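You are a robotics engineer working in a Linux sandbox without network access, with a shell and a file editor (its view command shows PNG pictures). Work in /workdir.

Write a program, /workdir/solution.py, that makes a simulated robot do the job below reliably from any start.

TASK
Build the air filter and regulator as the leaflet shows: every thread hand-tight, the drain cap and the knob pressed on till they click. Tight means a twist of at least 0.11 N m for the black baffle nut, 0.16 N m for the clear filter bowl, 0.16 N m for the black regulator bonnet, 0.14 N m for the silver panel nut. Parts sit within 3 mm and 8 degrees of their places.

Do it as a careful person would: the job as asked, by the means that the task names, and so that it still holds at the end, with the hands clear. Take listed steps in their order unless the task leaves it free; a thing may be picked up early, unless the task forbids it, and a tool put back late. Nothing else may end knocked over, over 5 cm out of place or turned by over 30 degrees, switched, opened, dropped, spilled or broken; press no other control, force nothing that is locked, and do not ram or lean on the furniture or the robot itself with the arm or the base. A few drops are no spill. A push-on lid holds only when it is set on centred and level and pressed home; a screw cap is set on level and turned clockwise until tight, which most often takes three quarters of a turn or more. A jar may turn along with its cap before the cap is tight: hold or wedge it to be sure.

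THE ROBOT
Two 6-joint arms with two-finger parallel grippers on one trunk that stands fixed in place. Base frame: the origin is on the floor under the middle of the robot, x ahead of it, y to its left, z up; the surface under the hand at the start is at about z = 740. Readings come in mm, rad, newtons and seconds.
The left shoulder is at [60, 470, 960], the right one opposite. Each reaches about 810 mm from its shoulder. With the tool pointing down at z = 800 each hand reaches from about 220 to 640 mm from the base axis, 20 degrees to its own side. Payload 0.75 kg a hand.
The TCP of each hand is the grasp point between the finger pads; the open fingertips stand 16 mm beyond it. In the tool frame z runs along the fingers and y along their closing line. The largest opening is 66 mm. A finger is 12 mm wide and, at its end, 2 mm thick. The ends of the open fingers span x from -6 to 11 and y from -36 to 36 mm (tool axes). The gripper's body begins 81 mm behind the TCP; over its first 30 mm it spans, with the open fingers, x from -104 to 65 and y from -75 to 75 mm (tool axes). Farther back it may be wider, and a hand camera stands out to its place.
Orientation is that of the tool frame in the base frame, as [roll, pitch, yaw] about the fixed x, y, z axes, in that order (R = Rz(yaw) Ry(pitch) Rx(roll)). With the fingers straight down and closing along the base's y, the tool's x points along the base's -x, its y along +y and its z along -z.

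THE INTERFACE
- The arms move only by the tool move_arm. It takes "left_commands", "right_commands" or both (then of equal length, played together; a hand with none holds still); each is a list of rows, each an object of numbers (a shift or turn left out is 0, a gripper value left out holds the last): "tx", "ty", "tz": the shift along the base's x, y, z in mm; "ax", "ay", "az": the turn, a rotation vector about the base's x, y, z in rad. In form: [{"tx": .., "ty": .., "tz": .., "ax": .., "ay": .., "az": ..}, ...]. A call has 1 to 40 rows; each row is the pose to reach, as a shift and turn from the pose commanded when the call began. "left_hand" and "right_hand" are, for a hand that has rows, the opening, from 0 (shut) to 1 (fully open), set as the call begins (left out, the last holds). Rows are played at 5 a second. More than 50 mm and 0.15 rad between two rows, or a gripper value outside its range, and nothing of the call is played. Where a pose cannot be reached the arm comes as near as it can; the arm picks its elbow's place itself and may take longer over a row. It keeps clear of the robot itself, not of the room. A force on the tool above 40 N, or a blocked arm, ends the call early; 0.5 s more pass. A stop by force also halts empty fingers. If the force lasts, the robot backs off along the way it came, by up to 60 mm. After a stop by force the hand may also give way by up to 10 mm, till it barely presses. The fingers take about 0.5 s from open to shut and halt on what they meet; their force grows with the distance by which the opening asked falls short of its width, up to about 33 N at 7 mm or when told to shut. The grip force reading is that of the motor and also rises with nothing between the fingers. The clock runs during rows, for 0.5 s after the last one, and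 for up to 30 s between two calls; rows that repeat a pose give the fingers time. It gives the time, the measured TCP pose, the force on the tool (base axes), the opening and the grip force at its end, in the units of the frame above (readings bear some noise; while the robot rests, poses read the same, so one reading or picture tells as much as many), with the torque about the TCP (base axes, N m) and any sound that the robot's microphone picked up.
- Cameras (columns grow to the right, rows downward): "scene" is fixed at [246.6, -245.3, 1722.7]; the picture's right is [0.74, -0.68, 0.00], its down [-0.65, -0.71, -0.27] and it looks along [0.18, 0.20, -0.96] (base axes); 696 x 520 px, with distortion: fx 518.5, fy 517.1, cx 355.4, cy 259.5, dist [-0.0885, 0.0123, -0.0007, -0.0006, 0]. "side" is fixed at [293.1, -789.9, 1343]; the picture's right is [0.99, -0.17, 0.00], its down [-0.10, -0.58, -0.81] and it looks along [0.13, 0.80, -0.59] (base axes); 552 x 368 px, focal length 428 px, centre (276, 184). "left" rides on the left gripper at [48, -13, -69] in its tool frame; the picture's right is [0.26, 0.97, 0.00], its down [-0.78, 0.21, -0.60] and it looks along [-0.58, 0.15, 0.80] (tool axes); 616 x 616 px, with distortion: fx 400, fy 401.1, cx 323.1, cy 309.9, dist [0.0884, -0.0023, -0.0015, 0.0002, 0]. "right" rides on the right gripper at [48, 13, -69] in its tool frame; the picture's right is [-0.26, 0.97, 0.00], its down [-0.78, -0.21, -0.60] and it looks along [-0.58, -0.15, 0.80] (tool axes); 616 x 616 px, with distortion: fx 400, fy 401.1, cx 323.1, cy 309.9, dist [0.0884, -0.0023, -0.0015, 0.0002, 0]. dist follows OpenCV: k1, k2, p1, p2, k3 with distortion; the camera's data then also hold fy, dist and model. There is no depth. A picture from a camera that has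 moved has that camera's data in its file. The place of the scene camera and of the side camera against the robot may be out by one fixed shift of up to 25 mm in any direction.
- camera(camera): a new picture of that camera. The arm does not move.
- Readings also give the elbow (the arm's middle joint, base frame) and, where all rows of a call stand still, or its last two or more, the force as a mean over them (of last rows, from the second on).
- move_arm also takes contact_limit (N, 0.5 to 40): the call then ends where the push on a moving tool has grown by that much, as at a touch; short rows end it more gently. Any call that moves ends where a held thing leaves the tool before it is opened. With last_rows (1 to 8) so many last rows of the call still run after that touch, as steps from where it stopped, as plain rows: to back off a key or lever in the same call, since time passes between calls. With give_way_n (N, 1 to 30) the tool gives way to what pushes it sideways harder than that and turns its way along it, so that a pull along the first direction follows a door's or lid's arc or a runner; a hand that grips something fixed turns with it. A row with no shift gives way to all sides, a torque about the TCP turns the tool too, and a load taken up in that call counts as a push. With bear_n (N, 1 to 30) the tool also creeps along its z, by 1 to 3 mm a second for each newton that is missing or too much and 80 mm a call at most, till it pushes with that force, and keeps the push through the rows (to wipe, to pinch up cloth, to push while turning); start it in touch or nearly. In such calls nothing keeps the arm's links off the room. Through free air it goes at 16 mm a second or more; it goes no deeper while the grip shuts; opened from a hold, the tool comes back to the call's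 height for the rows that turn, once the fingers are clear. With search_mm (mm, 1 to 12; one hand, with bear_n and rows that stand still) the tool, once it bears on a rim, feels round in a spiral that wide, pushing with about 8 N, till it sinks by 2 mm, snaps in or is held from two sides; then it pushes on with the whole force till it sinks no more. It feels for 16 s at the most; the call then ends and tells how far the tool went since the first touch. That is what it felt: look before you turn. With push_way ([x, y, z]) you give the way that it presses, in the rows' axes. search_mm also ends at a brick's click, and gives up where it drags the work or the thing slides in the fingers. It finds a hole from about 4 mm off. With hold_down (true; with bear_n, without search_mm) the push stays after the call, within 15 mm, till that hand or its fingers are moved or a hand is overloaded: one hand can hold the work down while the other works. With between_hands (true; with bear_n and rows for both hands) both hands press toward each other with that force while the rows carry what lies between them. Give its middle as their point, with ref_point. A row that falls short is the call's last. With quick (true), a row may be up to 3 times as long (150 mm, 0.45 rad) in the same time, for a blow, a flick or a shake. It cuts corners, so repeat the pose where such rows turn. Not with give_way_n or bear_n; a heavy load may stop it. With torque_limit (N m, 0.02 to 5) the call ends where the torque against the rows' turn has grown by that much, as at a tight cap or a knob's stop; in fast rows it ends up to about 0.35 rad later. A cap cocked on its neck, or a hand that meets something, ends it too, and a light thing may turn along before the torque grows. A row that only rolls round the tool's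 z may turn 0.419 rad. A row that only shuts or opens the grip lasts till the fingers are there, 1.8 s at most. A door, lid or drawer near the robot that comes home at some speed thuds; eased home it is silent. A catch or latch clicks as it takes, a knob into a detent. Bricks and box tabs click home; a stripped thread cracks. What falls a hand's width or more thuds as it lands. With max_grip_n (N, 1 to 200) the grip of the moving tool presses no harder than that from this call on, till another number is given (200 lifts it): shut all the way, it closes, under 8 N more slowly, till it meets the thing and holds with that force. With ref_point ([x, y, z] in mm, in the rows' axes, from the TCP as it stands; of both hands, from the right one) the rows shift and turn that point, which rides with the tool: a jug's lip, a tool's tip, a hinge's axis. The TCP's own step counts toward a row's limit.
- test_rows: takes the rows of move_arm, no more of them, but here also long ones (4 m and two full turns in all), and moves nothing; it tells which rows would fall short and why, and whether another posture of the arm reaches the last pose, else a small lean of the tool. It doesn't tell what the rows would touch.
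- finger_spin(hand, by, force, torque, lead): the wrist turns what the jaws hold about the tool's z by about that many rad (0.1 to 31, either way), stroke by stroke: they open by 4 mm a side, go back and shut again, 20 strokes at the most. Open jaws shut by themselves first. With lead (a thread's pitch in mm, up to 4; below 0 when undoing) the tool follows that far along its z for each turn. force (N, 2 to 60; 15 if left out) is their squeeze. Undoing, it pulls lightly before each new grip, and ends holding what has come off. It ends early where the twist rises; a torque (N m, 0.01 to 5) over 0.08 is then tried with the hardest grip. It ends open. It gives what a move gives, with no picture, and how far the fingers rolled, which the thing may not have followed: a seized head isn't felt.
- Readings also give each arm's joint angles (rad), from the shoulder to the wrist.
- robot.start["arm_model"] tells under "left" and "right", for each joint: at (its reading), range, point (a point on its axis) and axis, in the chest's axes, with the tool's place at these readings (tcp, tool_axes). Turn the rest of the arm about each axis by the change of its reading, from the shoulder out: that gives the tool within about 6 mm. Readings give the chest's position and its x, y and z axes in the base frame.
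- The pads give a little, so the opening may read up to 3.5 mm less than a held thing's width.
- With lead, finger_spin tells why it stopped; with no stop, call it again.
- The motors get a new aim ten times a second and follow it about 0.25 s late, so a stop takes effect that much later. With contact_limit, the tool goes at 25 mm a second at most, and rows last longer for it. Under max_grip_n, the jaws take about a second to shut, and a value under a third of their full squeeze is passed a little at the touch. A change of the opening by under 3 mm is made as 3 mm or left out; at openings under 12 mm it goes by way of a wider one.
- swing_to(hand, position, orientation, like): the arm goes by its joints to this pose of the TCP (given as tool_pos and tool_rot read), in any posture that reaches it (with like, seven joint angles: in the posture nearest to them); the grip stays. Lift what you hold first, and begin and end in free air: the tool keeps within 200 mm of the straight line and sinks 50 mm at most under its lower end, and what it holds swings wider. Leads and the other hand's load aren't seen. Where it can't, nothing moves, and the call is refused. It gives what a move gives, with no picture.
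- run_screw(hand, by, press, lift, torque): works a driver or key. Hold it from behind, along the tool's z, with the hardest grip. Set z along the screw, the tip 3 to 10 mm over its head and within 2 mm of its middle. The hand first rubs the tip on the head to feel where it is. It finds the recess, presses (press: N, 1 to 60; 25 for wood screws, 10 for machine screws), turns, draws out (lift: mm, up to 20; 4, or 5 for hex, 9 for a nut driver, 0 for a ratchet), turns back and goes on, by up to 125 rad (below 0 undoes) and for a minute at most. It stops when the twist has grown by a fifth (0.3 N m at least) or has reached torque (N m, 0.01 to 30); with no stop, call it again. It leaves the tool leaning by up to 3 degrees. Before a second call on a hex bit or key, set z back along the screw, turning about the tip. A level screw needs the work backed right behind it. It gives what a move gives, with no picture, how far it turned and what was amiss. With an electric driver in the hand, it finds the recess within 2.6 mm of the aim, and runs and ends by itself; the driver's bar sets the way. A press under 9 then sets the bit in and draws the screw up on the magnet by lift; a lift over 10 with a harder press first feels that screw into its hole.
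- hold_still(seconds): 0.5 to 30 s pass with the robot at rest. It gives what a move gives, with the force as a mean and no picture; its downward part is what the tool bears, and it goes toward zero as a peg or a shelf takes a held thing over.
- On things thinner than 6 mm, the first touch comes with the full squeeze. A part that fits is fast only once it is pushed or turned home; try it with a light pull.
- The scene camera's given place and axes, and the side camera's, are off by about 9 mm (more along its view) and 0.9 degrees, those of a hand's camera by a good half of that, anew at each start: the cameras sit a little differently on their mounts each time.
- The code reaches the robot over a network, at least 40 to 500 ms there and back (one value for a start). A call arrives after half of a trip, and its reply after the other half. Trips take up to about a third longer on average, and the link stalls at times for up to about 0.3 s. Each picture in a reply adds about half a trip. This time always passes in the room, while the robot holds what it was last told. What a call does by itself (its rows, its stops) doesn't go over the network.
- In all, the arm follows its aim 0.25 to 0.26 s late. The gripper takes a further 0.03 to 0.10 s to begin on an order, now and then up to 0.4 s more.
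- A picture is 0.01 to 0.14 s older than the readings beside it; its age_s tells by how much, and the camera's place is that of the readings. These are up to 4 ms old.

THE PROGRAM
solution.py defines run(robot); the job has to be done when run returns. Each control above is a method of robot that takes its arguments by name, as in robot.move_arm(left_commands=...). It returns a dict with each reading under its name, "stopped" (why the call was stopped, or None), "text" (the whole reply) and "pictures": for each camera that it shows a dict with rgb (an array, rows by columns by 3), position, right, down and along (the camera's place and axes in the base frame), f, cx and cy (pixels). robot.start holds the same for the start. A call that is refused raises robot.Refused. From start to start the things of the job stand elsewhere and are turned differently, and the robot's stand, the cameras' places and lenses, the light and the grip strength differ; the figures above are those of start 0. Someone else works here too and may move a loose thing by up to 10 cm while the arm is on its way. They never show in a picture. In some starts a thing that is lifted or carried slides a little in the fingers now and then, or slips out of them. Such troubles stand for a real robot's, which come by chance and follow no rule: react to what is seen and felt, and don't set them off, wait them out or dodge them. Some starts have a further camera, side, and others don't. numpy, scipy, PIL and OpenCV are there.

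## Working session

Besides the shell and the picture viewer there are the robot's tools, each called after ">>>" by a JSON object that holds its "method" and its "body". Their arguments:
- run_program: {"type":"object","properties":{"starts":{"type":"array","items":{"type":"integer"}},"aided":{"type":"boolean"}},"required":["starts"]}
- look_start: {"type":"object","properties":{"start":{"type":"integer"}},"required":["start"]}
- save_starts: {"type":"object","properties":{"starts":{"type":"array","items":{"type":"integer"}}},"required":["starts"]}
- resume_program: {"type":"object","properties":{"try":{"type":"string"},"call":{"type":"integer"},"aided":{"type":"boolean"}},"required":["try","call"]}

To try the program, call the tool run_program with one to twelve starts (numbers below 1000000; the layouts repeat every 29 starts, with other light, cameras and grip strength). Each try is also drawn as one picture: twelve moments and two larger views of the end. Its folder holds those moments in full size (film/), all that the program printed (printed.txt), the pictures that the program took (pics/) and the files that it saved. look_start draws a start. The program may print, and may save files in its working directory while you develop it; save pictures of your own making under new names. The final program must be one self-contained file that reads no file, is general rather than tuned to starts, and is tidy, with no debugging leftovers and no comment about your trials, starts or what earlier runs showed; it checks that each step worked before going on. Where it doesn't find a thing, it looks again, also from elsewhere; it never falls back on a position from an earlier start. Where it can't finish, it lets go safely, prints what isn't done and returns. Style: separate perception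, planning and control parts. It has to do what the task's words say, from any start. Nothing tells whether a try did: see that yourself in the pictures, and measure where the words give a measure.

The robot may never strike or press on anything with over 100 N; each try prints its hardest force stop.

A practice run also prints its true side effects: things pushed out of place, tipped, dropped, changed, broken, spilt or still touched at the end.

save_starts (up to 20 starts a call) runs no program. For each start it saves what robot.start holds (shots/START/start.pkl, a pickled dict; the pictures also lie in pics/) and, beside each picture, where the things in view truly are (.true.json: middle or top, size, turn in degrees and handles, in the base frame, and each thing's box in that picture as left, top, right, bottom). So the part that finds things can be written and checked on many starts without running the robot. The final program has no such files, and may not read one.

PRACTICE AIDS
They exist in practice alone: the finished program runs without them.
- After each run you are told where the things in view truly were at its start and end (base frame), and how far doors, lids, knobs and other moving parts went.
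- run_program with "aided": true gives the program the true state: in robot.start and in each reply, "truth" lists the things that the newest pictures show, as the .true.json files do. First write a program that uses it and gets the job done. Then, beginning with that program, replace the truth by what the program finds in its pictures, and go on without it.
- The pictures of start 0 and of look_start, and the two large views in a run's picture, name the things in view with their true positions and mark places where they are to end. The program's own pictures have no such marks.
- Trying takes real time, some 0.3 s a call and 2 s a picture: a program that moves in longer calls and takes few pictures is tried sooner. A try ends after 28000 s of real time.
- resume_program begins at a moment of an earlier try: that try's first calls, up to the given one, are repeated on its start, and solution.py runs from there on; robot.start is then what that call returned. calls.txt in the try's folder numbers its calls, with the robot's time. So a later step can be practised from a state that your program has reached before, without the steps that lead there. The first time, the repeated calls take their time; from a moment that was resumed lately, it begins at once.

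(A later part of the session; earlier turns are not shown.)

```bash
cd /workdir && cat src/00_head.py src/35_catalog.py
```

```text
"""Assemble the air filter and regulator shown on the leaflet.

Perception fits the known shapes of the things to the hand cameras' pictures, and from that keeps
one belief about where the things are and how far the arms' readings are off.
Planning chooses grasps, views and paths that the arms can reach with room to spare.
Control moves the soft joints, takes and sets on the parts, turns the threads and presses the caps.
The job takes the parts in the leaflet's order, checks each step, and tries again after a setback.
"""
from dataclasses import dataclass, replace
from functools import cached_property, lru_cache, partial, reduce
from itertools import accumulate, cycle, product, takewhile

import cv2
import numpy as np
from scipy.spatial import ConvexHull, KDTree
from scipy.spatial.transform import Rotation


class Setback(Exception):
    """A step did not go as planned."""


# =====================================================================================
# Geometry (mm, rad; poses are 4 x 4 matrices)
# =====================================================================================

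UP = np.array([0.0, 0.0, 1.0])
GOLDEN_ANGLE = np.pi * (3 - np.sqrt(5))


def unit(v):
    v = np.asarray(v, float)
    return v / np.maximum(np.linalg.norm(v, axis=-1, keepdims=True), 1e-12)


def turn(rotvec):
    return cv2.Rodrigues(np.asarray(rotvec, float))[0]


def turn_of(rotation):
    return Rotation.from_matrix(rotation).as_rotvec()


def about_axis(axis, angles):
    """The rotation about a coordinate axis, for one angle or many."""
    a, b = (axis + 1) % 3, (axis + 2) % 3
    rotation = np.zeros(np.shape(angles) + (3, 3))
    rotation[..., axis, axis] = 1
    rotation[..., a, a] = rotation[..., b, b] = np.cos(angles)
    rotation[..., b, a] = np.sin(angles)
    rotation[..., a, b] = -rotation[..., b, a]
    return rotation


about_x, about_y, about_z = (partial(about_axis, axis) for axis in range(3))


def turn_between(a, b):
    """The smallest rotation that takes the direction a to the direction b."""
    axis = np.cross(a, b)
    if np.linalg.norm(axis) < 1e-9:
        return np.eye(3) if np.dot(a, b) > 0 else turn(np.pi * unit(np.cross(a, [0.6, 0.8, 0.1])))
    return turn(unit(axis) * angle_between(a, b))


def angle_between(a, b):
    return float(np.arctan2(np.linalg.norm(np.cross(a, b)), np.dot(a, b)))


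def wrap(angle):
    return (angle + np.pi) % (2 * np.pi) - np.pi


def frame(position=(0, 0, 0), rotation=np.eye(3)):
    pose = np.zeros(np.broadcast_shapes(np.shape(position)[:-1], np.shape(rotation)[:-2]) + (4, 4))
    pose[..., :3, :3], pose[..., :3, 3], pose[..., 3, 3] = rotation, position, 1
    return pose


def inverse(pose):
    back = np.swapaxes(pose[..., :3, :3], -1, -2)
    return frame(-(back @ pose[..., :3, 3:])[..., 0], back)


def apply(pose, points):
    return np.asarray(points, float) @ pose[:3, :3].T + pose[:3, 3]


def nudged(pose, step):
    """The pose shifted by step[:3] and turned about its origin by step[3:], in outer axes."""
    return frame(pose[:3, 3] + step[:3], turn(step[3:]) @ pose[:3, :3])


def shifted(pose, shift):
    return frame(pose[..., :3, 3] + shift, pose[..., :3, :3])


def difference(pose, origin):
    """The step for which nudged(origin, step) is pose."""
    return np.r_[pose[:3, 3] - origin[:3, 3], turn_of(pose[:3, :3] @ origin[:3, :3].T)]


def swung(pose, pivot, rotation):
    """The pose turned about a point."""
    return frame(pivot + rotation @ (pose[:3, 3] - pivot), rotation @ pose[:3, :3])


# =====================================================================================
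# The things of the job. The body's frame lies between its two axes, under its plate, and the
# mat's where the body first stands. A part's lies in the middle of its bottom, as it is built in.
# =====================================================================================

TABLE_TOP, MAT_TOP, BODY_LEVEL = 740.0, 752.0, 754.1
STUD_TOP = 116.2
FILTER, REGULATOR = np.array([0.0, 48.0, 0.0]), np.array([0.0, -48.0, 0.0])
MAT = Block((-194.7, -329.5, -13.3), (104.7, 329.8, -2.1), 0.7)
MAT_CORE = Block(MAT.low + 2, MAT.high - 2, 0)
WORK_AREA = Block((-241, -560, -60), (215, 414, -14.1), 0)
BOSS = [(21.45, 48.2, 0), (21.45, 60.5, 0), (20.05, 62.2, 1)]
BODY_SHAPES = [
    Block((-49.7, -94.7, 0), (49.7, 94.7, 11.95), 0.7),
    Block((-32.05, 15.9, 12.4), (32.05, 80.1, 48.25), 4.15),
    Block((-32.05, -80.1, 12.4), (32.05, -15.9, 48.25), 4.15),
    Block((-19.9, -20, 15.4), (19.9, 20, 42.75), 3.4),
    Turned(BOSS + [(2.85, 62.2, 0), (2.85, 115.2, 0), (1.85, 116.2, 1), (0, 116.2, 0)], frame(FILTER)),
    Turned(BOSS + [(8, 62.2, 0), (7, 60.9, 1), (7, 50, 0), (0, 50, 0)], frame(REGULATOR)),
    Turned([(15.7, 32, 1), (15.7, 40.8, 0), (14.6, 40.8, 1), (0, 40.8, 0)],
           frame(REGULATOR + 31.4 * UP, about_y(-np.pi / 2))),
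    prism([(11.5 * np.cos(a), 30 + 11.5 * np.sin(a)) for a in np.arange(6) * np.pi / 3], -90, 90),
]
STANDS = [Turned([(radius, -2, 0), (radius, top, 0), (0, top, 0)], frame((x, y, 0)))
          for x, y, radius, top in [(-145, 135, 20.4, 5), (-145, -135, 4.5, 7), (-145, -210, 8.5, 5),
                                    (-60, -210, 7.5, 7)]]
STANDS += [Block((-177, 129.5, -2), (-113, 140.5, 4), 0)]
STUD_ROOM = Turned([(6, 0, 0), (6, STUD_TOP, 0)], frame(FILTER))
LEAFLET = [Block((180 + 0.6 * low, -220, -14), (420, 220, low + 30), 0) for low in range(-14, 250, 30)]
ROOM_SHAPES = [Block((-500, -2000, 0), (2000, 2000, TABLE_TOP), 0), Block((-500, -800, 0), (190, 800, 850), 0)]


@dataclass(frozen=True)
class Hold:
    """Where the fingers meet a part."""
    height: float
    width: float
    depth: float         # behind the fingertips
    aside: float = 0.0   # from the part's axis, for a ring that is taken by its wall
    across: float = 1.0  # from the middle of the fingertips' edge, toward its lower corner
    room: float = 14.0   # by which they are opened wider beforehand
    tilts: tuple = (0, 4)  # of the tool, at which the fingers clear the rest of the part
    dislike: float = 0.0
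    berth: float = 3.5   # the least room round the gripper's body


@dataclass(eq=False)
class Kind:
    name: str
    axis: np.ndarray     # of the filter or of the regulator
    entry: float         # height of its bottom where it first meets what guides it
    seat: float          # height of its bottom when it is home
    squeeze: float
    holds: list
    colours: list        # logarithms of red, green and blue, less those of the mat
    profile: list
    shiny: bool = False
    reversible: bool = False
    soft: bool = False
    crisp: float = 1.0   # how well its edges show
    drop: float = 0.0    # how far it has to fall, since the fingers cannot follow
    proud: float = 0.0   # how far above its seat it stays when it is only set on
    twist: float = 0.0   # that makes its thread tight
    push: Hold = None    # where it is pressed home
    clicks: bool = False

    def __post_init__(self):
        self.shape = Turned(self.profile)
        self.radius, self.height = self.shape.profile.max(0)
        self.reach = np.hypot(self.radius, self.height / 2)
        self.reversal = frame(UP * self.height, about_y(np.pi))

    @cached_property
    def rests(self):
        """The tilts at which it can lie still on a flat top."""
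        corners = np.vstack([self.shape.profile, self.shape.profile * [-1, 1]]) - [0, self.height / 2]
        hull, tilts = ConvexHull(corners), []
        for ends, (out, up, _) in zip(corners[hull.simplices], hull.equations):
            low, high = sorted(ends @ [-up, out])
            if out > -1e-6 and high - low > max(5, 0.3 * self.radius) and low < 1 and high > -1:
                tilts.append(np.arccos(-up))
        return [tilt for tilt in sorted(tilts) if tilt < 2 or not self.reversible]


KINDS = [  # in the leaflet's order
    Kind("small valve spring", REGULATOR, entry=62.2, seat=50, squeeze=8, holds=[Hold(18, 12.3, 2)],
         colours=[(0.07, 0.04, 0.14)], shiny=True, crisp=0.9, reversible=True,
         profile=[(4.7, 0, 0), (5.55, 0, 0), (6.15, 0.6, 1), (6.15, 21.4, 1), (5.55, 22, 0), (5.2, 22, 0),
                  (4.7, 21.4, 1), (4.7, 0, 0)]),
    Kind("red bowl seal", FILTER, entry=62.2, seat=48.2, squeeze=10,
         holds=[Hold(2.8, 3, 1, aside=side, across=3.9, room=10) for side in (23.5, -23.5)],
         proud=12.8, push=Hold(5.1, 45.5, 0, across=3.4, room=0),
         colours=[(0.15, -0.45, -0.55)], shiny=True, reversible=True,
         profile=[(22.1, 1.1, 1), (23.6, 0, 1), (25.1, 1.1, 1), (25.1, 4, 1), (23.6, 5.1, 1), (22.1, 4, 1),
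                  (22.1, 1.1, 0)]),
    Kind("brass poppet", REGULATOR, entry=72, seat=63.2, squeeze=8, holds=[Hold(13, 15.4, 2)],
         colours=[(-0.7, -0.8, -0.9), (0.15, 0, -0.15)], shiny=True, crisp=0.95,
         profile=[(0, 0, 0), (2.6, 0, 0), (3.75, 1.3, 1), (3.75, 8.8, 0), (7.7, 8.8, 1), (7.7, 15.05, 1),
                  (7.5, 17.05, 1), (2.4, 17.05, 1), (2.4, 29.15, 1), (1.7, 30, 0), (0, 30, 0)]),
    Kind("white swirl vane", FILTER, entry=116.2, seat=62.2, squeeze=8, holds=[Hold(6.5, 33, 2)],
         colours=[(0.33, 0.27, 0.33)], reversible=True,
         profile=[(3.65, 0, 0), (16.55, 0, 1), (16.55, 11.8, 1), (15.05, 11.8, 1), (8.9, 11.8, 1),
                  (3.65, 11.8, 1), (3.65, 0, 0)]),
    Kind("white valve seat", REGULATOR, entry=93.5, seat=62.2, squeeze=8, holds=[Hold(12, 28.2, 3)],
         colours=[(0.41, 0.35, 0.43)],
         profile=[(2.95, 0, 0), (14.1, 0, 1), (14.1, 22.1, 1), (13.2, 23, 1), (2.95, 23, 1), (2.95, 0, 0)]),
    Kind("bronze filter element", FILTER, entry=116.2, seat=74.2, squeeze=8, holds=[Hold(17, 26, 4)],
         colours=[(0.14, -0.17, -0.61)], reversible=True,
         profile=[(3.6, 0, 0), (12, 0, 1), (13, 1, 1), (13, 31.2, 1), (12, 32.2, 1), (4.6, 32.2, 0),
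                  (3.6, 31.2, 1), (3.6, 0, 0)]),
    Kind("black diaphragm", REGULATOR, entry=93.5, seat=85.4, squeeze=5,
         holds=[Hold(8.5, 13.8, 1.5, tilts=(0, 1.3))],
         colours=[(-0.3, -0.39, -0.39)], shiny=True, soft=True,
         profile=[(0, 0, 0), (19.35, 0, 1), (19.35, 1.25, 1), (15.05, 1.25, 0), (15.05, 2.75, 1), (6.95, 2.75, 1),
                  (6.95, 12.15, 1), (5.45, 14.15, 1), (0, 14.15, 0)]),
    Kind("black baffle nut", FILTER, entry=116.2, seat=106.2, squeeze=15,
         holds=[Hold(11, 22.1, 2, tilts=(0, 1.65))], proud=6.0, twist=0.11,
         colours=[(-1.34, -1.42, -1.3)],
         profile=[(3.25, 0, 0), (17.1, 0, 1), (17.1, 2, 1), (11.1, 2, 0), (11.1, 14.3, 1),
                  (3.25, 14.3, 1), (3.25, 0, 0)]),
    Kind("green main spring", REGULATOR, entry=99.6, seat=88.3, squeeze=8, holds=[Hold(20, 21.6, 4)],
         colours=[(-0.87, -0.45, -0.77)], crisp=0.75, reversible=True,
         profile=[(7.75, 0, 0), (9.8, 0, 0), (10.8, 1.2, 1), (10.8, 30.7, 1), (9.5, 32, 0), (8.75, 32, 0),
                  (7.75, 30.7, 1), (7.75, 0, 0)]),
    Kind("steel spring button", REGULATOR, entry=120.3, seat=114.3, squeeze=8,
         holds=[Hold(11, 22.1, 1.5), Hold(2.5, 14, 1, tilts=(2.0, 4), dislike=1)],
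         colours=[(0.24, 0.18, 0.27)], shiny=True, crisp=0.9,
         profile=[(0, 0, 0), (5.55, 0, 1), (6.95, 1.5, 1), (6.95, 6.2, 0), (11.05, 6.2, 1), (11.05, 14.3, 1),
                  (10.05, 15.3, 1), (3, 15.3, 1), (0, 13.3, 0)]),
    Kind("black regulator bonnet", REGULATOR, entry=129.6, seat=48.3, squeeze=25,
         holds=[Hold(40, 51.7, 8), Hold(76, 30.8, 6, tilts=(0, 2.0))], proud=3.7, twist=0.16,
         colours=[(-1.18, -1.27, -1.15)],
         profile=[(0, 45, 0), (22.5, 45, 0), (22.5, 0, 1), (25.85, 0, 1), (25.85, 46.05, 1), (23.85, 49.1, 1),
                  (15.5, 49.1, 0), (15.5, 62.1, 1), (15.4, 87, 1), (13.9, 89, 1), (0, 89, 0)]),
    Kind("clear filter bowl", FILTER, entry=121, seat=53.8, squeeze=15,
         holds=[Hold(58, 50.2, 6)], proud=4.3, twist=0.16,
         colours=[(-0.15, -0.09, 0.09)],
         profile=[(0, 0, 0), (25.1, 0, 1), (25.1, 7.4, 1), (25.1, 70, 0), (22.7, 77.2, 0), (13.8, 83.8, 0),
                  (4.45, 85.7, 1), (4.45, 95, 1), (3.45, 96, 1), (1.5, 96, 1), (0, 96, 0)]),
    Kind("silver panel nut", REGULATOR, entry=137.2, seat=97.8, squeeze=15,
         holds=[Hold(5.5, 46.4, 1)] + [Hold(5.5, 6.9, 1, aside=side, across=3.9, room=7, dislike=4)
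                                       for side in (19.75, -19.75)],
         proud=4.6, twist=0.14, colours=[(0.2, 0.08, 0.1)], shiny=True, reversible=True,
         profile=[(16.3, 0, 1), (23.2, 0, 1), (23.2, 8.8, 1), (22.35, 9.6, 1), (17.15, 9.6, 1),
                  (16.3, 8.8, 1), (16.3, 0, 0)]),
    Kind("black bowl guard", FILTER, entry=135, seat=48.2, squeeze=6, holds=[Hold(54, 56.8, 3)], drop=18,
         colours=[(-0.93, -0.93, -0.89)], reversible=True,
         profile=[(25.85, 0, 1), (28.4, 0, 1), (28.4, 60, 1), (25.85, 60, 1), (25.85, 0, 0)]),
    Kind("blue adjusting knob", REGULATOR, entry=137.2, seat=110.5, squeeze=15, holds=[Hold(17, 42.4, 4)],
         proud=1.5, push=Hold(31, 0, 0, across=4.7, room=3), clicks=True,
         colours=[(-0.96, -0.44, 0.2)],
         profile=[(0, 0, 0), (21.1, 0, 1), (21.1, 28, 1), (19, 31, 1), (0, 31, 0)]),
    Kind("orange drain cap", FILTER, entry=149.3, seat=139.2, squeeze=15, holds=[Hold(8, 17.4, 2)],
         proud=1.5, push=Hold(15, 0, 0, across=4.7, room=3), clicks=True,
         colours=[(0.37, -0.48, -0.94)],
         profile=[(0, 0, 0), (8.6, 0, 1), (8.6, 14, 1), (7.6, 15, 1), (0, 15, 0)]),
]
```

```bash
cd /workdir && cat src/20_shapes.py; grep -n "examined\|Setback\|dropp\| on " runs/042_start85/trace.txt | cut -c1-200 | head -60
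```

```text
# =====================================================================================
# Perception: shapes. Each gives the edges that an eye could see, and says what it hides.
# An outline is an array [n, 3, 3] of point, direction along the edge and way out.
# Lumps are clouds of points whose convex hulls make up the shape.
# A column is a row of x, y, heading, half length, half width, corner radius and top.
# =====================================================================================

def moved_outline(pose, outline):
    outline = outline @ pose[:3, :3].T
    outline[:, 0] += pose[:3, 3]
    return outline


def line_outline(start, end, outward, gap):
    start, end = np.asarray(start, float), np.asarray(end, float)
    count = int(np.clip(np.linalg.norm(end - start) / gap, 2, 24))
    outline = np.empty((count, 3, 3))
    outline[:, 0] = start + np.outer((np.arange(count) + 0.5) / count, end - start)
    outline[:, 1] = (end - start) / np.linalg.norm(end - start)
    outline[:, 2] = outward
    return outline


def beside(columns, points):
    """How far each point lies outside each column, seen from above."""
    x, y, heading, length, width, rounding, _ = columns.T
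    dx, dy = points[..., :1] - x, points[..., 1:2] - y
    along = np.abs(dx * np.cos(heading) + dy * np.sin(heading)) - length + rounding
    across = np.abs(dy * np.cos(heading) - dx * np.sin(heading)) - width + rounding
    return (np.hypot(np.maximum(along, 0), np.maximum(across, 0))
            + np.minimum(np.maximum(along, across), 0) - rounding)


class Turned:
    """A solid of revolution. The profile runs up its outside, in rows of radius, height
    and whether an edge shows there."""

    def __init__(self, profile, pose=None):
        profile = np.array(profile, float)
        self.profile, self.shows = profile[:, :2], profile[:, 2] > 0
        self.pose = np.eye(4) if pose is None else pose
        self.back = np.linalg.inv(self.pose)
        self.slopes = np.diff(self.profile, axis=0)
        self.normals = unit(self.slopes[:, ::-1] * [1, -1])

    def outline(self, eye, gap):
        eye = apply(self.back, eye)
        pieces = []
        for i in np.flatnonzero(self.shows):
            radius, height = self.profile[i]
            out = unit(self.normals[max(i - 1, 0):i + 1].sum(0))
            angles = np.linspace(0, 2 * np.pi, int(np.clip(6.3 * radius / gap, 10, 48)), False)
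            ring = np.c_[np.cos(angles), np.sin(angles), 0 * angles]
            pieces.append(np.stack([ring * radius + UP * height, ring[:, [1, 0, 2]] * [-1, 1, 0],
                                    ring * out[0] + UP * out[1]], 1))
        for (radius, height), (wider, higher), out in zip(self.profile, self.slopes, self.normals):
            if higher < 1.5:
                continue
            cosine = (radius + (eye[2] - height) * wider / higher) / np.hypot(eye[0], eye[1])
            for side in (1, -1) if abs(cosine) < 1 else ():
                way = about_z(np.arctan2(eye[1], eye[0]) + side * np.arccos(cosine))[:, 0]
                start = way * radius + UP * height
                pieces.append(line_outline(start, start + way * wider + UP * higher,
                                           way * out[0] + UP * out[1], gap))
        return moved_outline(self.pose, np.vstack(pieces))

    def crossings(self, points, eye):
        """How far toward the eye (0 to 1) each point's ray meets each band of the profile."""
        points = apply(self.back, points)
        rays = apply(self.back, eye) - points
        (x, y, z), (dx, dy, dz) = points.T[:, :, None], rays.T[:, :, None]
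        radius, height = self.profile[:-1].T
        wider, higher = self.slopes.T
        with np.errstate(all="ignore"):
            flat = (height - z) / dz
            across = (np.hypot(x + flat * dx, y + flat * dy) - radius) / wider
            found = [np.where((higher == 0) & (across >= 0) & (across <= 1), flat, -1)]
            slope = wider / higher
            here = radius + slope * (z - height)
            a = dx * dx + dy * dy - (slope * dz) ** 2
            b = x * dx + y * dy - here * slope * dz
            root = np.sqrt(b * b - a * (x * x + y * y - here * here))
            for share in ((-b - root) / a, (-b + root) / a):
                up = (z + share * dz - height) / higher
                found.append(np.where((up >= 0) & (up <= 1), share, -1))
        return np.max(found, axis=0)

    def hides(self, points, eye):
        return (self.crossings(points, eye) > 0).any(1)

    @cached_property
    def rings(self):
        """Points round each row of the profile."""
        circle = about_z(np.linspace(0, 2 * np.pi, 20, False))[:, :, 0]
        return apply(self.pose, np.array([circle * radius + UP * height for radius, height in self.profile]))

    @cached_property
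    def surface(self):
        """Points spread evenly just above the surface."""
        areas = np.r_[0, np.cumsum(np.linalg.norm(self.slopes, axis=1) * (self.profile[:-1] + self.profile[1:])[:, 0])]
        share, band = np.modf(np.interp((np.arange(400) + 0.5) / 400 * areas[-1], areas, range(len(areas))))
        band = band.astype(int)
        radius, height = (self.profile[band] + share[:, None] * self.slopes[band] + 0.05 * self.normals[band]).T
        ways = about_z(GOLDEN_ANGLE * np.arange(400))[:, :, 0]
        return apply(self.pose, ways * radius[:, None] + np.outer(height, UP))

    @cached_property
    def lumps(self):
        return [self.rings[i:i + 2].reshape(-1, 3) for i in np.flatnonzero(self.slopes[:, 1] > 0)]

    def columns(self, pose):
        pose, columns = pose @ self.pose, []
        axis = pose[:3, 2]
        lying, standing = np.hypot(axis[0], axis[1]), abs(axis[2])
        for (radius, height), (wider, higher) in zip(self.profile, self.slopes):
            if higher > 1:
                radius = max(radius, radius + wider)
                x, y, z = apply(pose, UP * (height + higher / 2))
                columns.append((x, y, np.arctan2(axis[1], axis[0]), higher / 2 * lying + radius * standing,
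                                radius, radius * standing, z + higher / 2 * standing + radius * lying))
        return columns


class Block:
    """A box with rounded edges, which show only where they are its outline."""

    def __init__(self, low, high, rounding):
        self.low, self.high = np.array(low, float), np.array(high, float)
        self.rounding = rounding
        self.lumps = [np.array(list(product(*np.linspace(low, high, 5).T)))]

    def outline(self, eye, gap):
        low, high = self.low + self.rounding, self.high - self.rounding
        pieces = [np.empty((0, 3, 3))]
        for axis, first, second in product(range(3), (-1, 1), (-1, 1)):
            along = np.eye(3)[axis]
            faces = np.eye(3)[[(axis + 1) % 3, (axis + 2) % 3]] * [[first], [second]]
            corner = faces.sum(0)
            start = np.where(corner > 0, high, low)
            view = (eye - start) * (1 - along)
            if np.prod(faces @ view - self.rounding) < 0:
                out = np.cross(along, view)
                out = unit(out * np.sign(out @ corner) + unit(view) * self.rounding)
                start = start + out * self.rounding
                pieces.append(line_outline(start, start + along * (high - low), out, gap))
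        return np.vstack(pieces)

    def hides(self, points, eye):
        with np.errstate(all="ignore"):
            a = (self.low + 0.4 * self.rounding - points) / (eye - points)
            b = (self.high - 0.4 * self.rounding - points) / (eye - points)
        return np.maximum(np.minimum(a, b).max(1), 0) < np.minimum(np.maximum(a, b).min(1), 1)

    def columns(self, pose):
        half = (self.high - self.low) / 2
        x, y, top = apply(pose, self.low + half * [1, 1, 2])
        return [(x, y, np.arctan2(pose[1, 0], pose[0, 0]), half[0], half[1], self.rounding, top)]


class Hull:
    """A convex solid, of which only the listed edges (start, end, way out) are looked for."""

    def __init__(self, corners, edges=()):
        self.corners, self.edges = np.asarray(corners, float), edges
        hull = ConvexHull(self.corners)
        self.triangles, self.faces = self.corners[hull.simplices], np.unique(hull.equations.round(6), axis=0)

    def outline(self, eye, gap):
        return np.vstack([np.empty((0, 3, 3))] + [line_outline(*edge, gap) for edge in self.edges])

    def hides(self, points, eye, margin=0.6):
        outside = points @ self.faces[:, :3].T + self.faces[:, 3] - margin
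        leaving = (eye - points) @ self.faces[:, :3].T
        with np.errstate(all="ignore"):
            share = -outside / leaving
        return (np.where(leaving < 0, share, 0).max(1, initial=0)
                < np.where(leaving > 0, share, 1).min(1, initial=1))

    def columns(self, pose):
        return Block(self.corners.min(0), self.corners.max(0), 0).columns(pose)

    @cached_property
    def lumps(self):
        return [self.skin(12)]

    def skin(self, gap):
        """The corners, and points about a gap apart on the edges and faces."""
        shares = np.array(sorted(((a, b, 24 - a - b) for a in range(25) for b in range(25 - a)), key=min)) / 24
        between = np.einsum("sc,tcp->stp", shares, self.triangles).reshape(-1, 3)
        _, firsts = np.unique(np.floor(between / gap), axis=0, return_index=True)
        return np.vstack([self.corners, between[firsts]])


def prism(section, low, high):
    """A hull with this section in x and z, from low to high in y."""
    return Hull([(x, y, z) for x, z in section for y in (low, high)])


TIP_MIDDLE = 2.3
FINGER_BLADE = [(7.2, 0, 17), (7.2, 1.7, 17), (-2.55, 0, 16.8), (-2.55, 1.7, 16.8), (18, 25, -38),
                (18, 5, -38), (-30, 8, -58), (-30, 28, -58), (10, 8, -66)]
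FINGER_KNUCKLE = [(15, 4, -28), (15, 23, -28), (24, 4, -36), (24, 25, -36), (27, 4, -47),
                  (27, 26, -47), (23, 5, -75), (23, 26, -75), (-22, 5, -75), (-22, 26, -75)]
FINGER_EDGES = [((7.2, 0, 17), (-2.55, -0.1, 16.8)), ((-2.55, -0.1, 16.8), (-18.5, 4.33, -26.6)),
                ((7.2, 1.7, 17), (11.85, 12.25, -6.6))]
GRIPPER_SHAPES = {hand: [
    prism([(-22, -75), (24, -75), (24, -103), (-22, -103)], -75, 75),
    prism([(54, -69), (64, -81), (47, -94), (41, -77)], 3 * SENSE[hand], 24 * SENSE[hand]),
    prism([(-60, -105), (-100, -100), (-112, -128), (-75, -141)], -23, 23),
    prism([(-35, -103), (26, -103), (26, -215), (-35, -215)], -30, 30)] for hand in HANDS}
FOREARM_SHAPE = prism([(-30, 25), (30, 25), (30, -FOREARM), (-30, -FOREARM)], -30, 30)


@lru_cache(maxsize=64)
def finger_shapes(opening):
    """Both fingers in the tool frame."""
    shapes = []
    for side in (1, -1):
        blade, knuckle, edges = ((np.array(corners) + [0, opening / 2, 0]) * [1, side, 1]
                                 for corners in (FINGER_BLADE, FINGER_KNUCKLE, FINGER_EDGES))
        shapes += [Hull(blade, [(start, end, np.zeros(3)) for start, end in edges]), Hull(knuckle)]
    return shapes
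20:97 on True [-0.6 -0.1 51.   0.  -0.4] TRUE [3.0, 3.0, 50.0] y-163 t0
43:136 on True [ 1.  -0.5 60.   0.3 -0.1] TRUE [3.0, 3.0, 59.0] y-95 t0
54:154 ## Setback, red bowl seal: it did not go home
55:163 examined red bowl seal False [-0.5  0.1 45.3 -0.5  0.2] TRUE [-1.0, 0.0, 57.0] y-97 t22
56:168 examined red bowl seal True [ -2.5  -2.1  57.4 -15.8 -14. ] TRUE [-1.0, 0.0, 57.0] y-97 t22
70:199 on True [ 1.4 -0.4 58.4  6.3 -3.5] TRUE [4.0, 2.0, 58.0] y-161 t7
83:226 examined small valve spring True [-0.3  0.  49.7  0.4 -0.2] TRUE [3.0, 3.0, 50.0] y-163 t0
90:243 ## Setback, brass poppet: injected drop
91:254 examined brass poppet False [ 0.   0.  63.2 -0.  -0. ] TRUE [21.0, 38.0, 35.0] y-13 t87
92:259 examined brass poppet False [-9.5 21.9 97.8 29.4  0.2] TRUE [21.0, 38.0, 35.0] y-13 t87
93:264 examined brass poppet False [  3.3  12.   59.9 -11.6   5.7] TRUE [21.0, 38.0, 35.0] y-13 t87
94:269 examined brass poppet False [-1.1 -1.3 54.4 -1.9  9.6] TRUE [21.0, 38.0, 35.0] y-13 t87
96:317 examined brass poppet False [-0.   0.  63.2 -0.  -0. ] TRUE [20.0, 38.0, 35.0] y-13 t87
97:322 examined brass poppet True [  2.2   3.3  49.  -11.2 -12.5] TRUE [20.0, 38.0, 35.0] y-13 t87
98:322 ## Setback, brass poppet: there is no way to take it
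99:328 examined brass poppet False [ 0.   0.  63.2 -0.  -0. ] TRUE [20.0, 38.0, 35.0] y-13 t87
100:333 examined brass poppet False [ 8.1  1.8 84.9 31.2  0.3] TRUE [20.0, 38.0, 35.0] y-13 t87
101:338 examined brass poppet False [-2.1 11.1 57.6 -6.8 22.5] TRUE [20.0, 38.0, 35.0] y-13 t87
102:343 examined brass poppet True [-2.1 -1.1 47.7  3.5  4.2] TRUE [20.0, 38.0, 35.0] y-13 t87
122:381 on True [-0.5 -0.1 62.  -0.3 -0.3] TRUE [1.0, 3.0, 62.0] y-48 t0
134:401 ## Setback, white valve seat: injected drop
137:417 examined brass poppet False [-0.   0.  63.2 -0.  -0. ] TRUE [20.0, 38.0, 35.0] y-13 t87
138:422 examined brass poppet False [  7.2  18.3 128.1 -30.3   0.7] TRUE [21.0, 38.0, 35.0] y-13 t87
139:427 examined brass poppet False [  1.2  -4.3  67.9 -27.   44.1] TRUE [20.0, 38.0, 35.0] y-13 t87
140:432 examined brass poppet True [ 1.2 -2.9 49.7 -5.5 12.7] TRUE [20.0, 38.0, 35.0] y-13 t87
141:437 examined small valve spring True [ 0.4 -0.5 49.4 -0.6  0. ] TRUE [3.0, 2.0, 50.0] y-160 t0
142:437 ## Setback, white valve seat: an earlier part has shifted
143:443 examined brass poppet False [ 0.   0.  63.2 -0.  -0. ] TRUE [21.0, 38.0, 35.0] y-13 t87
144:448 examined brass poppet True [ 11.   -4.   58.3 -41.8  24.8] TRUE [20.0, 38.0, 35.0] y-13 t87
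146:453 ## Setback, white valve seat: it is not where it was
147:460 examined brass poppet False [ 0.   0.  63.2 -0.  -0. ] TRUE [21.0, 38.0, 35.0] y-13 t87
148:465 examined brass poppet False [ 29.   -2.6 114.6 -30.4   2.9] TRUE [21.0, 38.0, 35.0] y-13 t87
149:470 examined brass poppet False [ 1.6 10.2 59.1 -4.7  7.6] TRUE [21.0, 38.0, 35.0] y-13 t87
150:475 examined brass poppet True [ 0.7 -3.5 48.5 -2.8 15.4] TRUE [21.0, 38.0, 35.0] y-13 t87
151:475 ## Setback, white valve seat: there is no way to take it
152:481 examined brass poppet False [ 0.   0.  63.2 -0.   0. ] TRUE [21.0, 38.0, 35.0] y-13 t87
153:486 examined brass poppet False [19.2  0.7 95.6 27.7 -0.6] TRUE [21.0, 38.0, 35.0] y-13 t87
154:491 examined brass poppet False [ 4.3 15.6 57.   0.  29.6] TRUE [21.0, 38.0, 35.0] y-13 t87
155:496 examined brass poppet True [ -1.5  13.3  66.1  -5.4 -56.5] TRUE [21.0, 38.0, 35.0] y-13 t87
157:500 ## Setback, white valve seat: it is not where it was
158:507 examined brass poppet False [ 0.   0.  63.2 -0.   0. ] TRUE [21.0, 39.0, 35.0] y-13 t87
159:512 examined brass poppet False [20.2  2.9 97.6 28.1 -0.9] TRUE [20.0, 38.0, 35.0] y-13 t87
160:517 examined brass poppet False [ -3.2  20.8  59.4  -1.7 -13.1] TRUE [20.0, 38.0, 35.0] y-13 t87
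161:522 examined brass poppet False [-1.9 -0.7 52.2 -6.4 13.1] TRUE [20.0, 38.0, 35.0] y-13 t87
163:566 examined brass poppet False [-2.9 -0.  61.8 -2.5 -0.4] TRUE [20.0, 38.0, 35.0] y-13 t87
164:571 examined brass poppet True [-40.6  -3.4   5.7  -7.1  -1.8] TRUE [20.0, 38.0, 35.0] y-13 t87
166:576 examined small valve spring True [ 0.1 -0.4 50.   0.1 -0.8] TRUE [3.0, 2.0, 50.0] y-160 t0
167:580 ## Setback, white valve seat: it is not where it was
169:632 examined brass poppet False [ 0.   0.  63.2 -0.  -0. ] TRUE [21.0, 38.0, 35.0] y-13 t87
170:637 examined brass poppet False [-0.2  0.2 63.9  0.2 -0.3] TRUE [21.0, 38.0, 35.0] y-13 t87
171:642 examined brass poppet False [ 1.5 15.8 58.1 -0.6 16.7] TRUE [21.0, 38.0, 35.0] y-13 t87
172:647 examined brass poppet False [ -8.    6.1  66.1  -5.9 -46.7] TRUE [21.0, 38.0, 35.0] y-13 t87
173:652 examined brass poppet False [-2.2  1.3 61.  -2.7  1.4] TRUE [21.0, 38.0, 35.0] y-13 t87
174:657 examined brass poppet True [  2.    2.5  48.9 -10.1  -9.3] TRUE [21.0, 38.0, 35.0] y-13 t87
175:657 ## Setback, white valve seat: there is no way to take it
176:663 examined brass poppet False [ 0.   0.  63.2 -0.  -0. ] TRUE [21.0, 38.0, 35.0] y-13 t87
177:668 examined brass poppet False [ 0.   0.  63.2 -0.  -0. ] TRUE [20.0, 38.0, 35.0] y-13 t87
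178:673 examined brass poppet False [ 1.8 13.6 60.6 -0.9  5.9] TRUE [20.0, 38.0, 35.0] y-13 t87
179:678 examined brass poppet False [ -4.7  -1.4  63.1 -20.8  34.9] TRUE [20.0, 38.0, 35.0] y-13 t87
181:721 examined brass poppet False [ 0.   0.  63.2 -0.  -0. ] TRUE [20.0, 38.0, 35.0] y-13 t87
```

```bash
cd /workdir && cat src/70_handling.py src/60_control.py
```

```text
# =====================================================================================
# Control: taking parts, carrying them and setting them on
# =====================================================================================

class Handler(Crew):
    SLIDE = np.array([1.5, 0.3, 2.0, 0.012, 0.05, 0.012])  # of a part in the fingers, in the tool's axes

    def pick(self, part, grasp):
        arm, kind = self.arms[grasp.hand], part.kind
        top = max(column[-1] for column in kind.shape.columns(part.pose))
        over = top - apply(part.pose, UP * grasp.hold.height)[2]
        self.make_way(arm)
        part.missed.append(part.pose @ grasp.tool)
        arm.fly(shifted(part.pose @ grasp.tool, UP * (over + 35)), grasp.opening)
        for height in (over + 12, 4):
            if not self.look([arm], part):
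                raise Setback("it is not where it was")
            arm.slide(shifted(part.pose @ grasp.tool, UP * height), stride=8)
        self.look([arm], part)
        arm.reach(part.pose @ grasp.tool)
        arm.set_fingers(0, kind.squeeze)
        self.trace("pick", grasp, arm.model.opening)
        if not arm.grips(grasp.hold):
            raise Setback("the fingers did not get hold of it")
        arm.held, arm.grasp = part, grasp
        self.scene.pinched(arm.hand, part, grasp.pinch, grasp.hold.width)
        arm.slide(shifted(arm.pose, UP * 25), stride=8)
        self.find_held(arm, [arm])
        part.missed.pop()

    def find_held(self, arm, lookers):
        """Sees how a part sits in the fingers, where it may have slid."""
        pictures = self.pictures(lookers)
        for scale in (1, 3):
            arm.model.pinch.loosen(scale * self.SLIDE)
            if self.scene.sight_in(pictures, arm.held, 0.55):
                self.trace("held", scale, difference(arm.model.pinch.correction, np.eye(4)))
                return pictures
        raise Setback("it does not show between the fingers")

    def bring(self, arm, goal, **how):
        arm.slide(aligned(arm.pose, arm.held.pose, goal), **how)

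    def carry(self, arm, grasp, goal):
        tool = goal @ grasp.tool
        arm.fly(aligned(tool, tool @ arm.held.seen_from(arm.model.tool), goal))

    def release(self, arm):
        part, arm.held = arm.held, None
        self.scene.let_go(part, (0.7, 0.7, 1.5, 0.02, 0.02, 0))
        arm.set_fingers(arm.grasp.opening)
        arm.slide(shifted(arm.pose, UP * 30), stride=8)

    def set_down(self, arm, grasp, goal):
        self.make_way(arm)
        self.carry(arm, grasp, shifted(goal, 25 * UP))
        arm.model.pinch.loosen(self.SLIDE)
        self.look([arm], arm.held)
        self.bring(arm, shifted(goal, 5 * UP), stride=8)
        self.bring(arm, shifted(goal, -0.5 * UP), stride=2, learn=0)
        self.release(arm)

    def watch(self, arm, kind):
        """Sets the other hand's camera to look at a seat, about along the closing line of the hand over it."""
        helper, point = self.other(arm), self.scene.seat_of(kind, kind.entry)[:3, 3]
        aside = wrap(2 * (np.arctan2(*arm.pose[1::-1, 1]) - heading_to(helper.hand, point))) / 2
        way_down = shifted(arm.pose, np.outer(np.linspace(kind.seat - kind.entry - 20, 0, 3, False), UP))
        view = plan_view(self.scene, helper.hand, point, 215, 0.35, np.clip(aside, -0.35, 0.35), way_down)
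        helper.fly(view, FULL_OPENING)

    def set_on(self, arm, grasp):
        """Lowers the held part onto its seat and leaves it. Where it catches, it is tried again a little aside."""
        part, kind, scene = arm.held, arm.held.kind, self.scene
        self.carry(arm, grasp, scene.seat_of(kind, kind.entry + 20))
        self.watch(arm, kind)
        level, catches = kind.entry, []
        for _ in range(9):
            aside = next_try(catches)
            self.line_up(arm, level, aside)
            if self.lower(arm, level, aside) or level < kind.entry - 15 and len(catches) > 2:
                return self.release(arm)
            reached = kind.seat + scene.on_seat(part)[0][2]
            if reached < level - 4:
                level, catches = reached, []
            catches.append(difference(part.pose, way_in(scene, kind, level))[:2])
            arm.slide(shifted(arm.pose, 9 * UP), stride=4, learn=0)
        raise Setback("it does not go on")

    def line_up(self, arm, level, aside):
        """Brings the held part, under both cameras, to just above a level of its way in."""
        part, guide = arm.held, self.scene.guide_of(arm.held.kind)
        for above, tolerance in ((9, 3), (3.5, 1.2)):
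            pictures = self.find_held(arm, [arm, self.other(arm)])
            if guide and level == part.kind.entry:
                self.scene.sight_in(pictures, guide)
            goal = shifted(way_in(self.scene, part.kind, level + above), aside)
            arm.reach(aligned(arm.pose, part.pose, goal), tolerance, 2 * tolerance)
        self.trace("at", aside[:2], self.off(part), guide and self.off(guide))

    def lower(self, arm, level, aside):
        """Lowers the held part step by step from a level, and says whether it went all the way."""
        part, kind, scene = arm.held, arm.held.kind, self.scene
        last = kind.seat + kind.proud + kind.drop + (-1 if kind.twist else 1.2)
        heights = np.r_[np.arange(level - 5, last + 5, -10), last + 3, last]
        for height in heights:
            self.bring(arm, shifted(way_in(scene, kind, height), aside), stride=3, learn=0)
            if height in heights[[0, -2]]:
                arm.model.pinch.loosen(self.SLIDE / 2)
                self.look([arm, self.other(arm)], part)
            self.trace("down", height, self.off(part), arm.reply[arm.hand + "_ft_force"])
            if kind.seat + scene.on_seat(part)[0][2] > height + (3.2 if height == heights[0] else 4):
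                return False
        return True


# =====================================================================================
# Control: making parts fast
# =====================================================================================

class Turning:
    """Turns a part down its thread stroke by stroke, until the motors show its twist."""

    def __init__(self, crew, part):
        self.crew, self.scene, self.part, self.kind = crew, crew.scene, part, part.kind
        self.stroke = plan_stroke(self.scene, part)
        self.arm, self.hold = crew.arms[self.stroke[0].hand], self.stroke[0].hold

    @property
    def gap(self):
        return self.scene.on_seat(self.part)[0][2]

    def tools(self, grasps, higher=0.0):
        pose = self.scene.seat_of(self.kind, self.kind.seat + self.gap + higher)
        return np.array([pose @ grasp.tool for grasp in grasps])

    def stages(self, length):
        """Turns the hand on by stages while it stays on the axis, giving the index reached and the torque."""
        for reached in range(length, len(self.stroke), length):
            path = self.tools(self.stroke[reached + 1 - length:reached + 1], -0.7)
            self.arm.follow(self.arm.model.angles_for(path), rest=0, learn=0)
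            yield reached, self.arm.reply[self.arm.hand + "_wrist_torque"][2]
            if np.linalg.norm(difference(self.arm.pose, path[-1])[:2]) > 3.5:
                break

    def go_back(self, reached):
        self.arm.set_fingers(self.stroke[0].opening)
        self.arm.follow(self.arm.model.angles_for(self.tools(self.stroke[reached - 1::-1])))

    def turn_once(self, grip, idle, wary):
        """One stroke. Says whether it met the twist, beyond the idle torques of a stroke with open fingers.
        A wary stroke is for a part that may be tight already: it ends before the fingers slip off."""
        self.arm.reach(self.tools(self.stroke, -0.5)[0], 2, 1.5)
        self.arm.set_fingers(0, grip)
        if not self.arm.grips(self.hold):
            raise Setback("the fingers did not get hold of it")
        twists = []
        for reached, torque in self.stages(1 if wary else 3 if self.gap < 2.5 or len(self.stroke) < 19 else 6):
            twists.append(torque - np.interp(reached, *idle))
            tight = (twists[-1] > (2 if wary else 1.25) * self.kind.twist + 0.04
                     or sum(twists[-3:]) > 3 * (1.1 * self.kind.twist + 0.015))
            if tight:
                break
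        self.crew.trace("turn", grip, self.gap, np.round(100 * np.array(twists)).tolist(), self.arm.model.opening)
        self.go_back(reached)
        self.part.loosen((0.1, 0.1, 0.7, 0.002, 0.002, 0))
        self.scene.jolt(0.6)
        return tight

    def tighten(self):
        """Says whether the twist was felt. Else the part is down and turns no farther in a hard grip."""
        arm, clear = self.arm, self.kind.height - self.hold.height + 12
        self.crew.trace("stroke", self.stroke[0], len(self.stroke))
        self.crew.make_way(arm)
        arm.fly(self.tools(self.stroke, clear)[0], self.stroke[0].opening)
        self.crew.look([arm], self.part)
        arm.reach(self.tools(self.stroke)[0])
        idle = np.array(list(self.stages(3))).T
        self.go_back(int(idle[0, -1]))
        firm = seated = 0
        for count in range(60):
            grip = (7.5 + max(seated - 3, 0)) * self.kind.twist / (self.hold.width / 1000)
            running = self.gap > 1.4 and count < 22 and not firm
            wary = firm or not (count or running)
            firm = firm + 1 if self.turn_once(min(grip, 16) if running else grip, idle, wary) else 0
            if (firm or count % 2 or self.gap < 2) and not self.crew.look([arm], self.part) and self.gap > 2:
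                raise Setback("it is no longer on its thread")
            seated += self.gap < 0.5
            if firm >= 2 or seated > 8:
                break
        arm.slide(self.tools(self.stroke, clear)[0], stride=8)
        self.crew.trace("tight", firm, self.crew.off(self.part), self.crew.tz(self.kind))
        if self.gap > 1.5:
            raise Setback("it does not run down its thread")
        return firm >= 2


def press(crew, part):
    """Presses a part down with the fingertips: a ring until it is seated, a cap harder and harder until it clicks."""
    kind, scene, grasp = part.kind, crew.scene, plan_push(crew.scene, part)
    arm = crew.arms[grasp.hand]

    def tool(above):
        return shifted(scene.seat_of(kind, kind.seat + above), scene.on_seat(part)[0] * [1, 1, 0]) @ grasp.tool

    crew.make_way(arm)
    arm.fly(tool(kind.proud + 25), grasp.opening)
    crew.look([arm], part)
    arm.slide(tool(kind.proud + 8), stride=8)
    crew.look([arm], part)
    arm.reach(tool(kind.proud + 3))
    arm.clicked = False
    arm.slide(tool(0), stride=2, learn=0)
    touch = arm.aim
    for count in range(20 if kind.clicks else 6):
        crew.trace("push", difference(arm.pose, tool(0))[:3], arm.reply[arm.hand + "_ft_force"])
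        down = count > 1 and difference(arm.pose, tool(0))[2] < 1.5
        if (arm.clicked if kind.clicks else down) or arm.reply[arm.hand + "_ft_force"][2] > 33:
            break
        arm.push(3, grasp.pinch, apply(tool(0), grasp.pinch))
    arm.play([touch], pace=10)
    arm.slide(tool(kind.proud + 25), stride=8)
    scene.jolt(0.3)
    part.lies(scene.body, frame(kind.axis + UP * kind.seat), (0.5, 0.5, 2, 0.04, 0.04, 0))
    seen = crew.look([arm], part)
    crew.trace("pressed", grasp, seen, crew.off(part), crew.tz(kind))
    if not arm.clicked and not (seen and scene.on_seat(part)[0][2] < (0.4 if kind.clicks else 2)):
        raise Setback("it did not go home")


# =====================================================================================
# Control: the arms
# =====================================================================================

def usual_lags(angles):
    """How far each joint rests from its aim after falling, and after rising."""
    out = (UPPER_ARM * np.sin(angles[1] + ELBOW_BEND) + FOREARM * np.sin(angles[1] + angles[2])) / 1000
    return np.array([[3, 8 + 73 * out, 13.5, 3, 3.5, 3.2], [-2.4, -9 + 28 * out, 0, -3, -2.5, -3]]) / 1000


class Arm:
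    """Moves a hand to true poses. Each joint trails its aim by a lag that depends on the way
    it last moved, so the aim is led by that much, and the lags are learnt as it goes."""

    def __init__(self, crew, hand):
        self.crew, self.robot, self.scene = crew, crew.robot, crew.scene
        self.hand, self.model = hand, crew.scene.hands[hand]
        self.learnt = np.zeros((2, 6))
        self.aim, self.reply, self.adrift, self.clicked = None, self.robot.start, True, False
        self.held = self.grasp = None

    @property
    def pose(self):
        return self.model.tool.pose

    @property
    def parked(self):
        return np.linalg.norm(self.pose[:3, 3] - parking(self.hand)[:3, 3]) < 40

    @property
    def slack_aim(self):
        """The aim that urges the joints neither way from where they are."""
        return self.model.angles - (usual_lags(self.model.angles) + self.learnt).mean(0)

    def take(self, reply):
        self.reply = reply
        self.clicked |= any(sound in reply["text"] for sound in ("heard: snap", "heard: click"))
        self.scene.follow(reply)

    def look(self):
        return Picture(self.robot.camera(camera=self.hand)["pictures"][self.hand])

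    def swing(self, angles):
        """Goes through free air to these angles, after which the aim is known exactly."""
        tool = tool_at(self.hand, angles)
        place = {"position": tool[:3, 3].round(1).tolist(),
                 "orientation": Rotation.from_matrix(tool[:3, :3]).as_euler("xyz").round(3).tolist()}
        self.take(self.robot.swing_to(hand=self.hand, like=np.insert(angles, 2, 0).tolist(), **place))
        rotation = Rotation.from_euler("xyz", place["orientation"]).as_matrix()
        self.aim, self.adrift = joints_for(self.hand, frame(place["position"], rotation)), False

    def paced(self, aims, pace):
        """The aims with more in between, so that no row is too long."""
        rows, last = [], self.aim
        for aim in aims:
            for count in range(1, 200):
                between = np.linspace(last, aim, count + 1)
                tools = tool_at(self.hand, between)
                steps = np.array([difference(*pair) for pair in zip(tools[1:], tools)])
                if (np.linalg.norm(steps.reshape(-1, 2, 3), axis=2) < [pace, 0.14]).all():
                    break
            rows.extend(between[1:])
            last = aim
        return rows

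    def play(self, aims, pace=45, **options):
        aims = self.paced(aims, pace)
        while aims:
            origin = tool_at(self.hand, self.aim)
            steps = (difference(tool_at(self.hand, aim), origin) for aim in aims[:40])
            rows = [dict(zip(("tx", "ty", "tz", "ax", "ay", "az"), step.tolist()))
                    for step in takewhile(lambda step: np.linalg.norm(step[3:]) < 2.8, steps)]
            self.take(self.robot.move_arm(**{self.hand + "_commands": rows}, **options))
            self.aim, aims = aims[len(rows) - 1], aims[len(rows):]
            if any(words in self.reply["text"] for words in ("commanded pose is now", "out of reach")):
                for arm in self.crew.arms.values():
                    arm.aim, arm.adrift = arm.slack_aim, True
                raise Setback(self.reply["stopped"] or "the arm fell short")

    def follow(self, path, rest=2, pace=45, learn=0.3, **options):
        """Leads the joints along a path of angles. Nothing should be learnt from one that ends in touch."""
        last, joints = self.model.angles, np.arange(6)
        lag, rising, asked, aims = last - self.aim, np.zeros(6, int), np.zeros(6, bool), []
        for angles in path:
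            moving = np.abs(angles - last) > 3e-4
            rising, asked = np.where(moving, angles > last, rising), asked | moving
            wanted = np.where(asked, (usual_lags(angles) + self.learnt)[rising, joints], lag)
            if np.abs(wanted - lag).max() > 0.012:
                aims.append(last - lag - 0.8 * (wanted - lag))
            lag, last = wanted, np.where(moving, angles, last)
            aims.append(last - lag)
        self.play(aims + aims[-1:] * rest, pace, **options)
        if not self.adrift:
            self.learnt[rising, joints] += learn * asked * np.clip(self.model.angles - last, -0.01, 0.01)

    def slide(self, goal, stride=20.0, **how):
        """Moves the tool in a straight line."""
        start = self.pose
        step = difference(goal, start)
        count = int(max(np.linalg.norm(step[:3]) / stride, np.linalg.norm(step[3:]) / 0.12)) + 1
        line = np.array([nudged(start, step * share) for share in np.arange(1, count + 1) / count])
        self.follow(self.model.angles_for(line), **how)

    def reach(self, goal, aside=0.9, higher=1.0):
        """Slides through free air until the tool is very near the goal, asking less as the tries go on."""
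        for slack in (1, 1, 1, 1.3, 1.7, 2, 2.5):
            miss = difference(self.pose, goal) / slack
            if np.hypot(*miss[:2]) < aside and abs(miss[2]) < higher and np.linalg.norm(miss[3:]) < 0.025:
                break
            self.slide(goal, stride=8)
            self.trace(difference(self.pose, goal))

    def push(self, force, point, over):
        """Adds a downward force at a point of the tool, by straining each joint as much as that
        takes, and steers the point back over a place."""
        jacobian = tool_jacobian(self.hand, self.model.angles)
        wrench = -force / 1000 * np.r_[UP, np.cross(self.pose[:3, :3] @ point, UP)]
        astray = np.r_[(apply(self.pose, point) - over)[:2], np.zeros(4)]
        self.play([self.aim + jacobian.T @ wrench / STIFFNESS - 0.5 * np.linalg.solve(jacobian, astray)] * 3, pace=4)

    def fly(self, goal, opening=None):
        """Goes over everything to a goal. The fingers are set on the way, where they are clear of all things."""
        height = cruise_height(self.scene, self.held)
        to_set = opening is not None and abs(opening - self.model.opening) >= 1
        if (self.adrift or to_set) and self.pose[2, 3] < height - 10:
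            aloft = shifted(self.pose, UP * (height - self.pose[2, 3]))
            self.follow(flight(self.model, aloft, height), rest=0, learn=0)
        if self.adrift:
            self.swing(np.clip(self.model.angles, *JOINT_RANGE))
        if to_set:
            self.set_fingers(opening)
        self.follow(flight(self.model, goal, height))

    def park(self):
        if not self.parked:
            self.fly(parking(self.hand))

    def grips(self, hold):
        """Whether the shut fingers are about as far apart as this hold makes them."""
        return max(hold.width - 4.5, 0.8) < self.model.opening < hold.width + 4

    def set_fingers(self, opening, force=200):
        if abs(opening - self.model.opening) < 1 and self.held is None:
            return
        self.play([self.slack_aim] * (7 if force < 200 else 3),
                  **{self.hand + "_hand": float(opening / FULL_OPENING), "max_grip_n": force})
```

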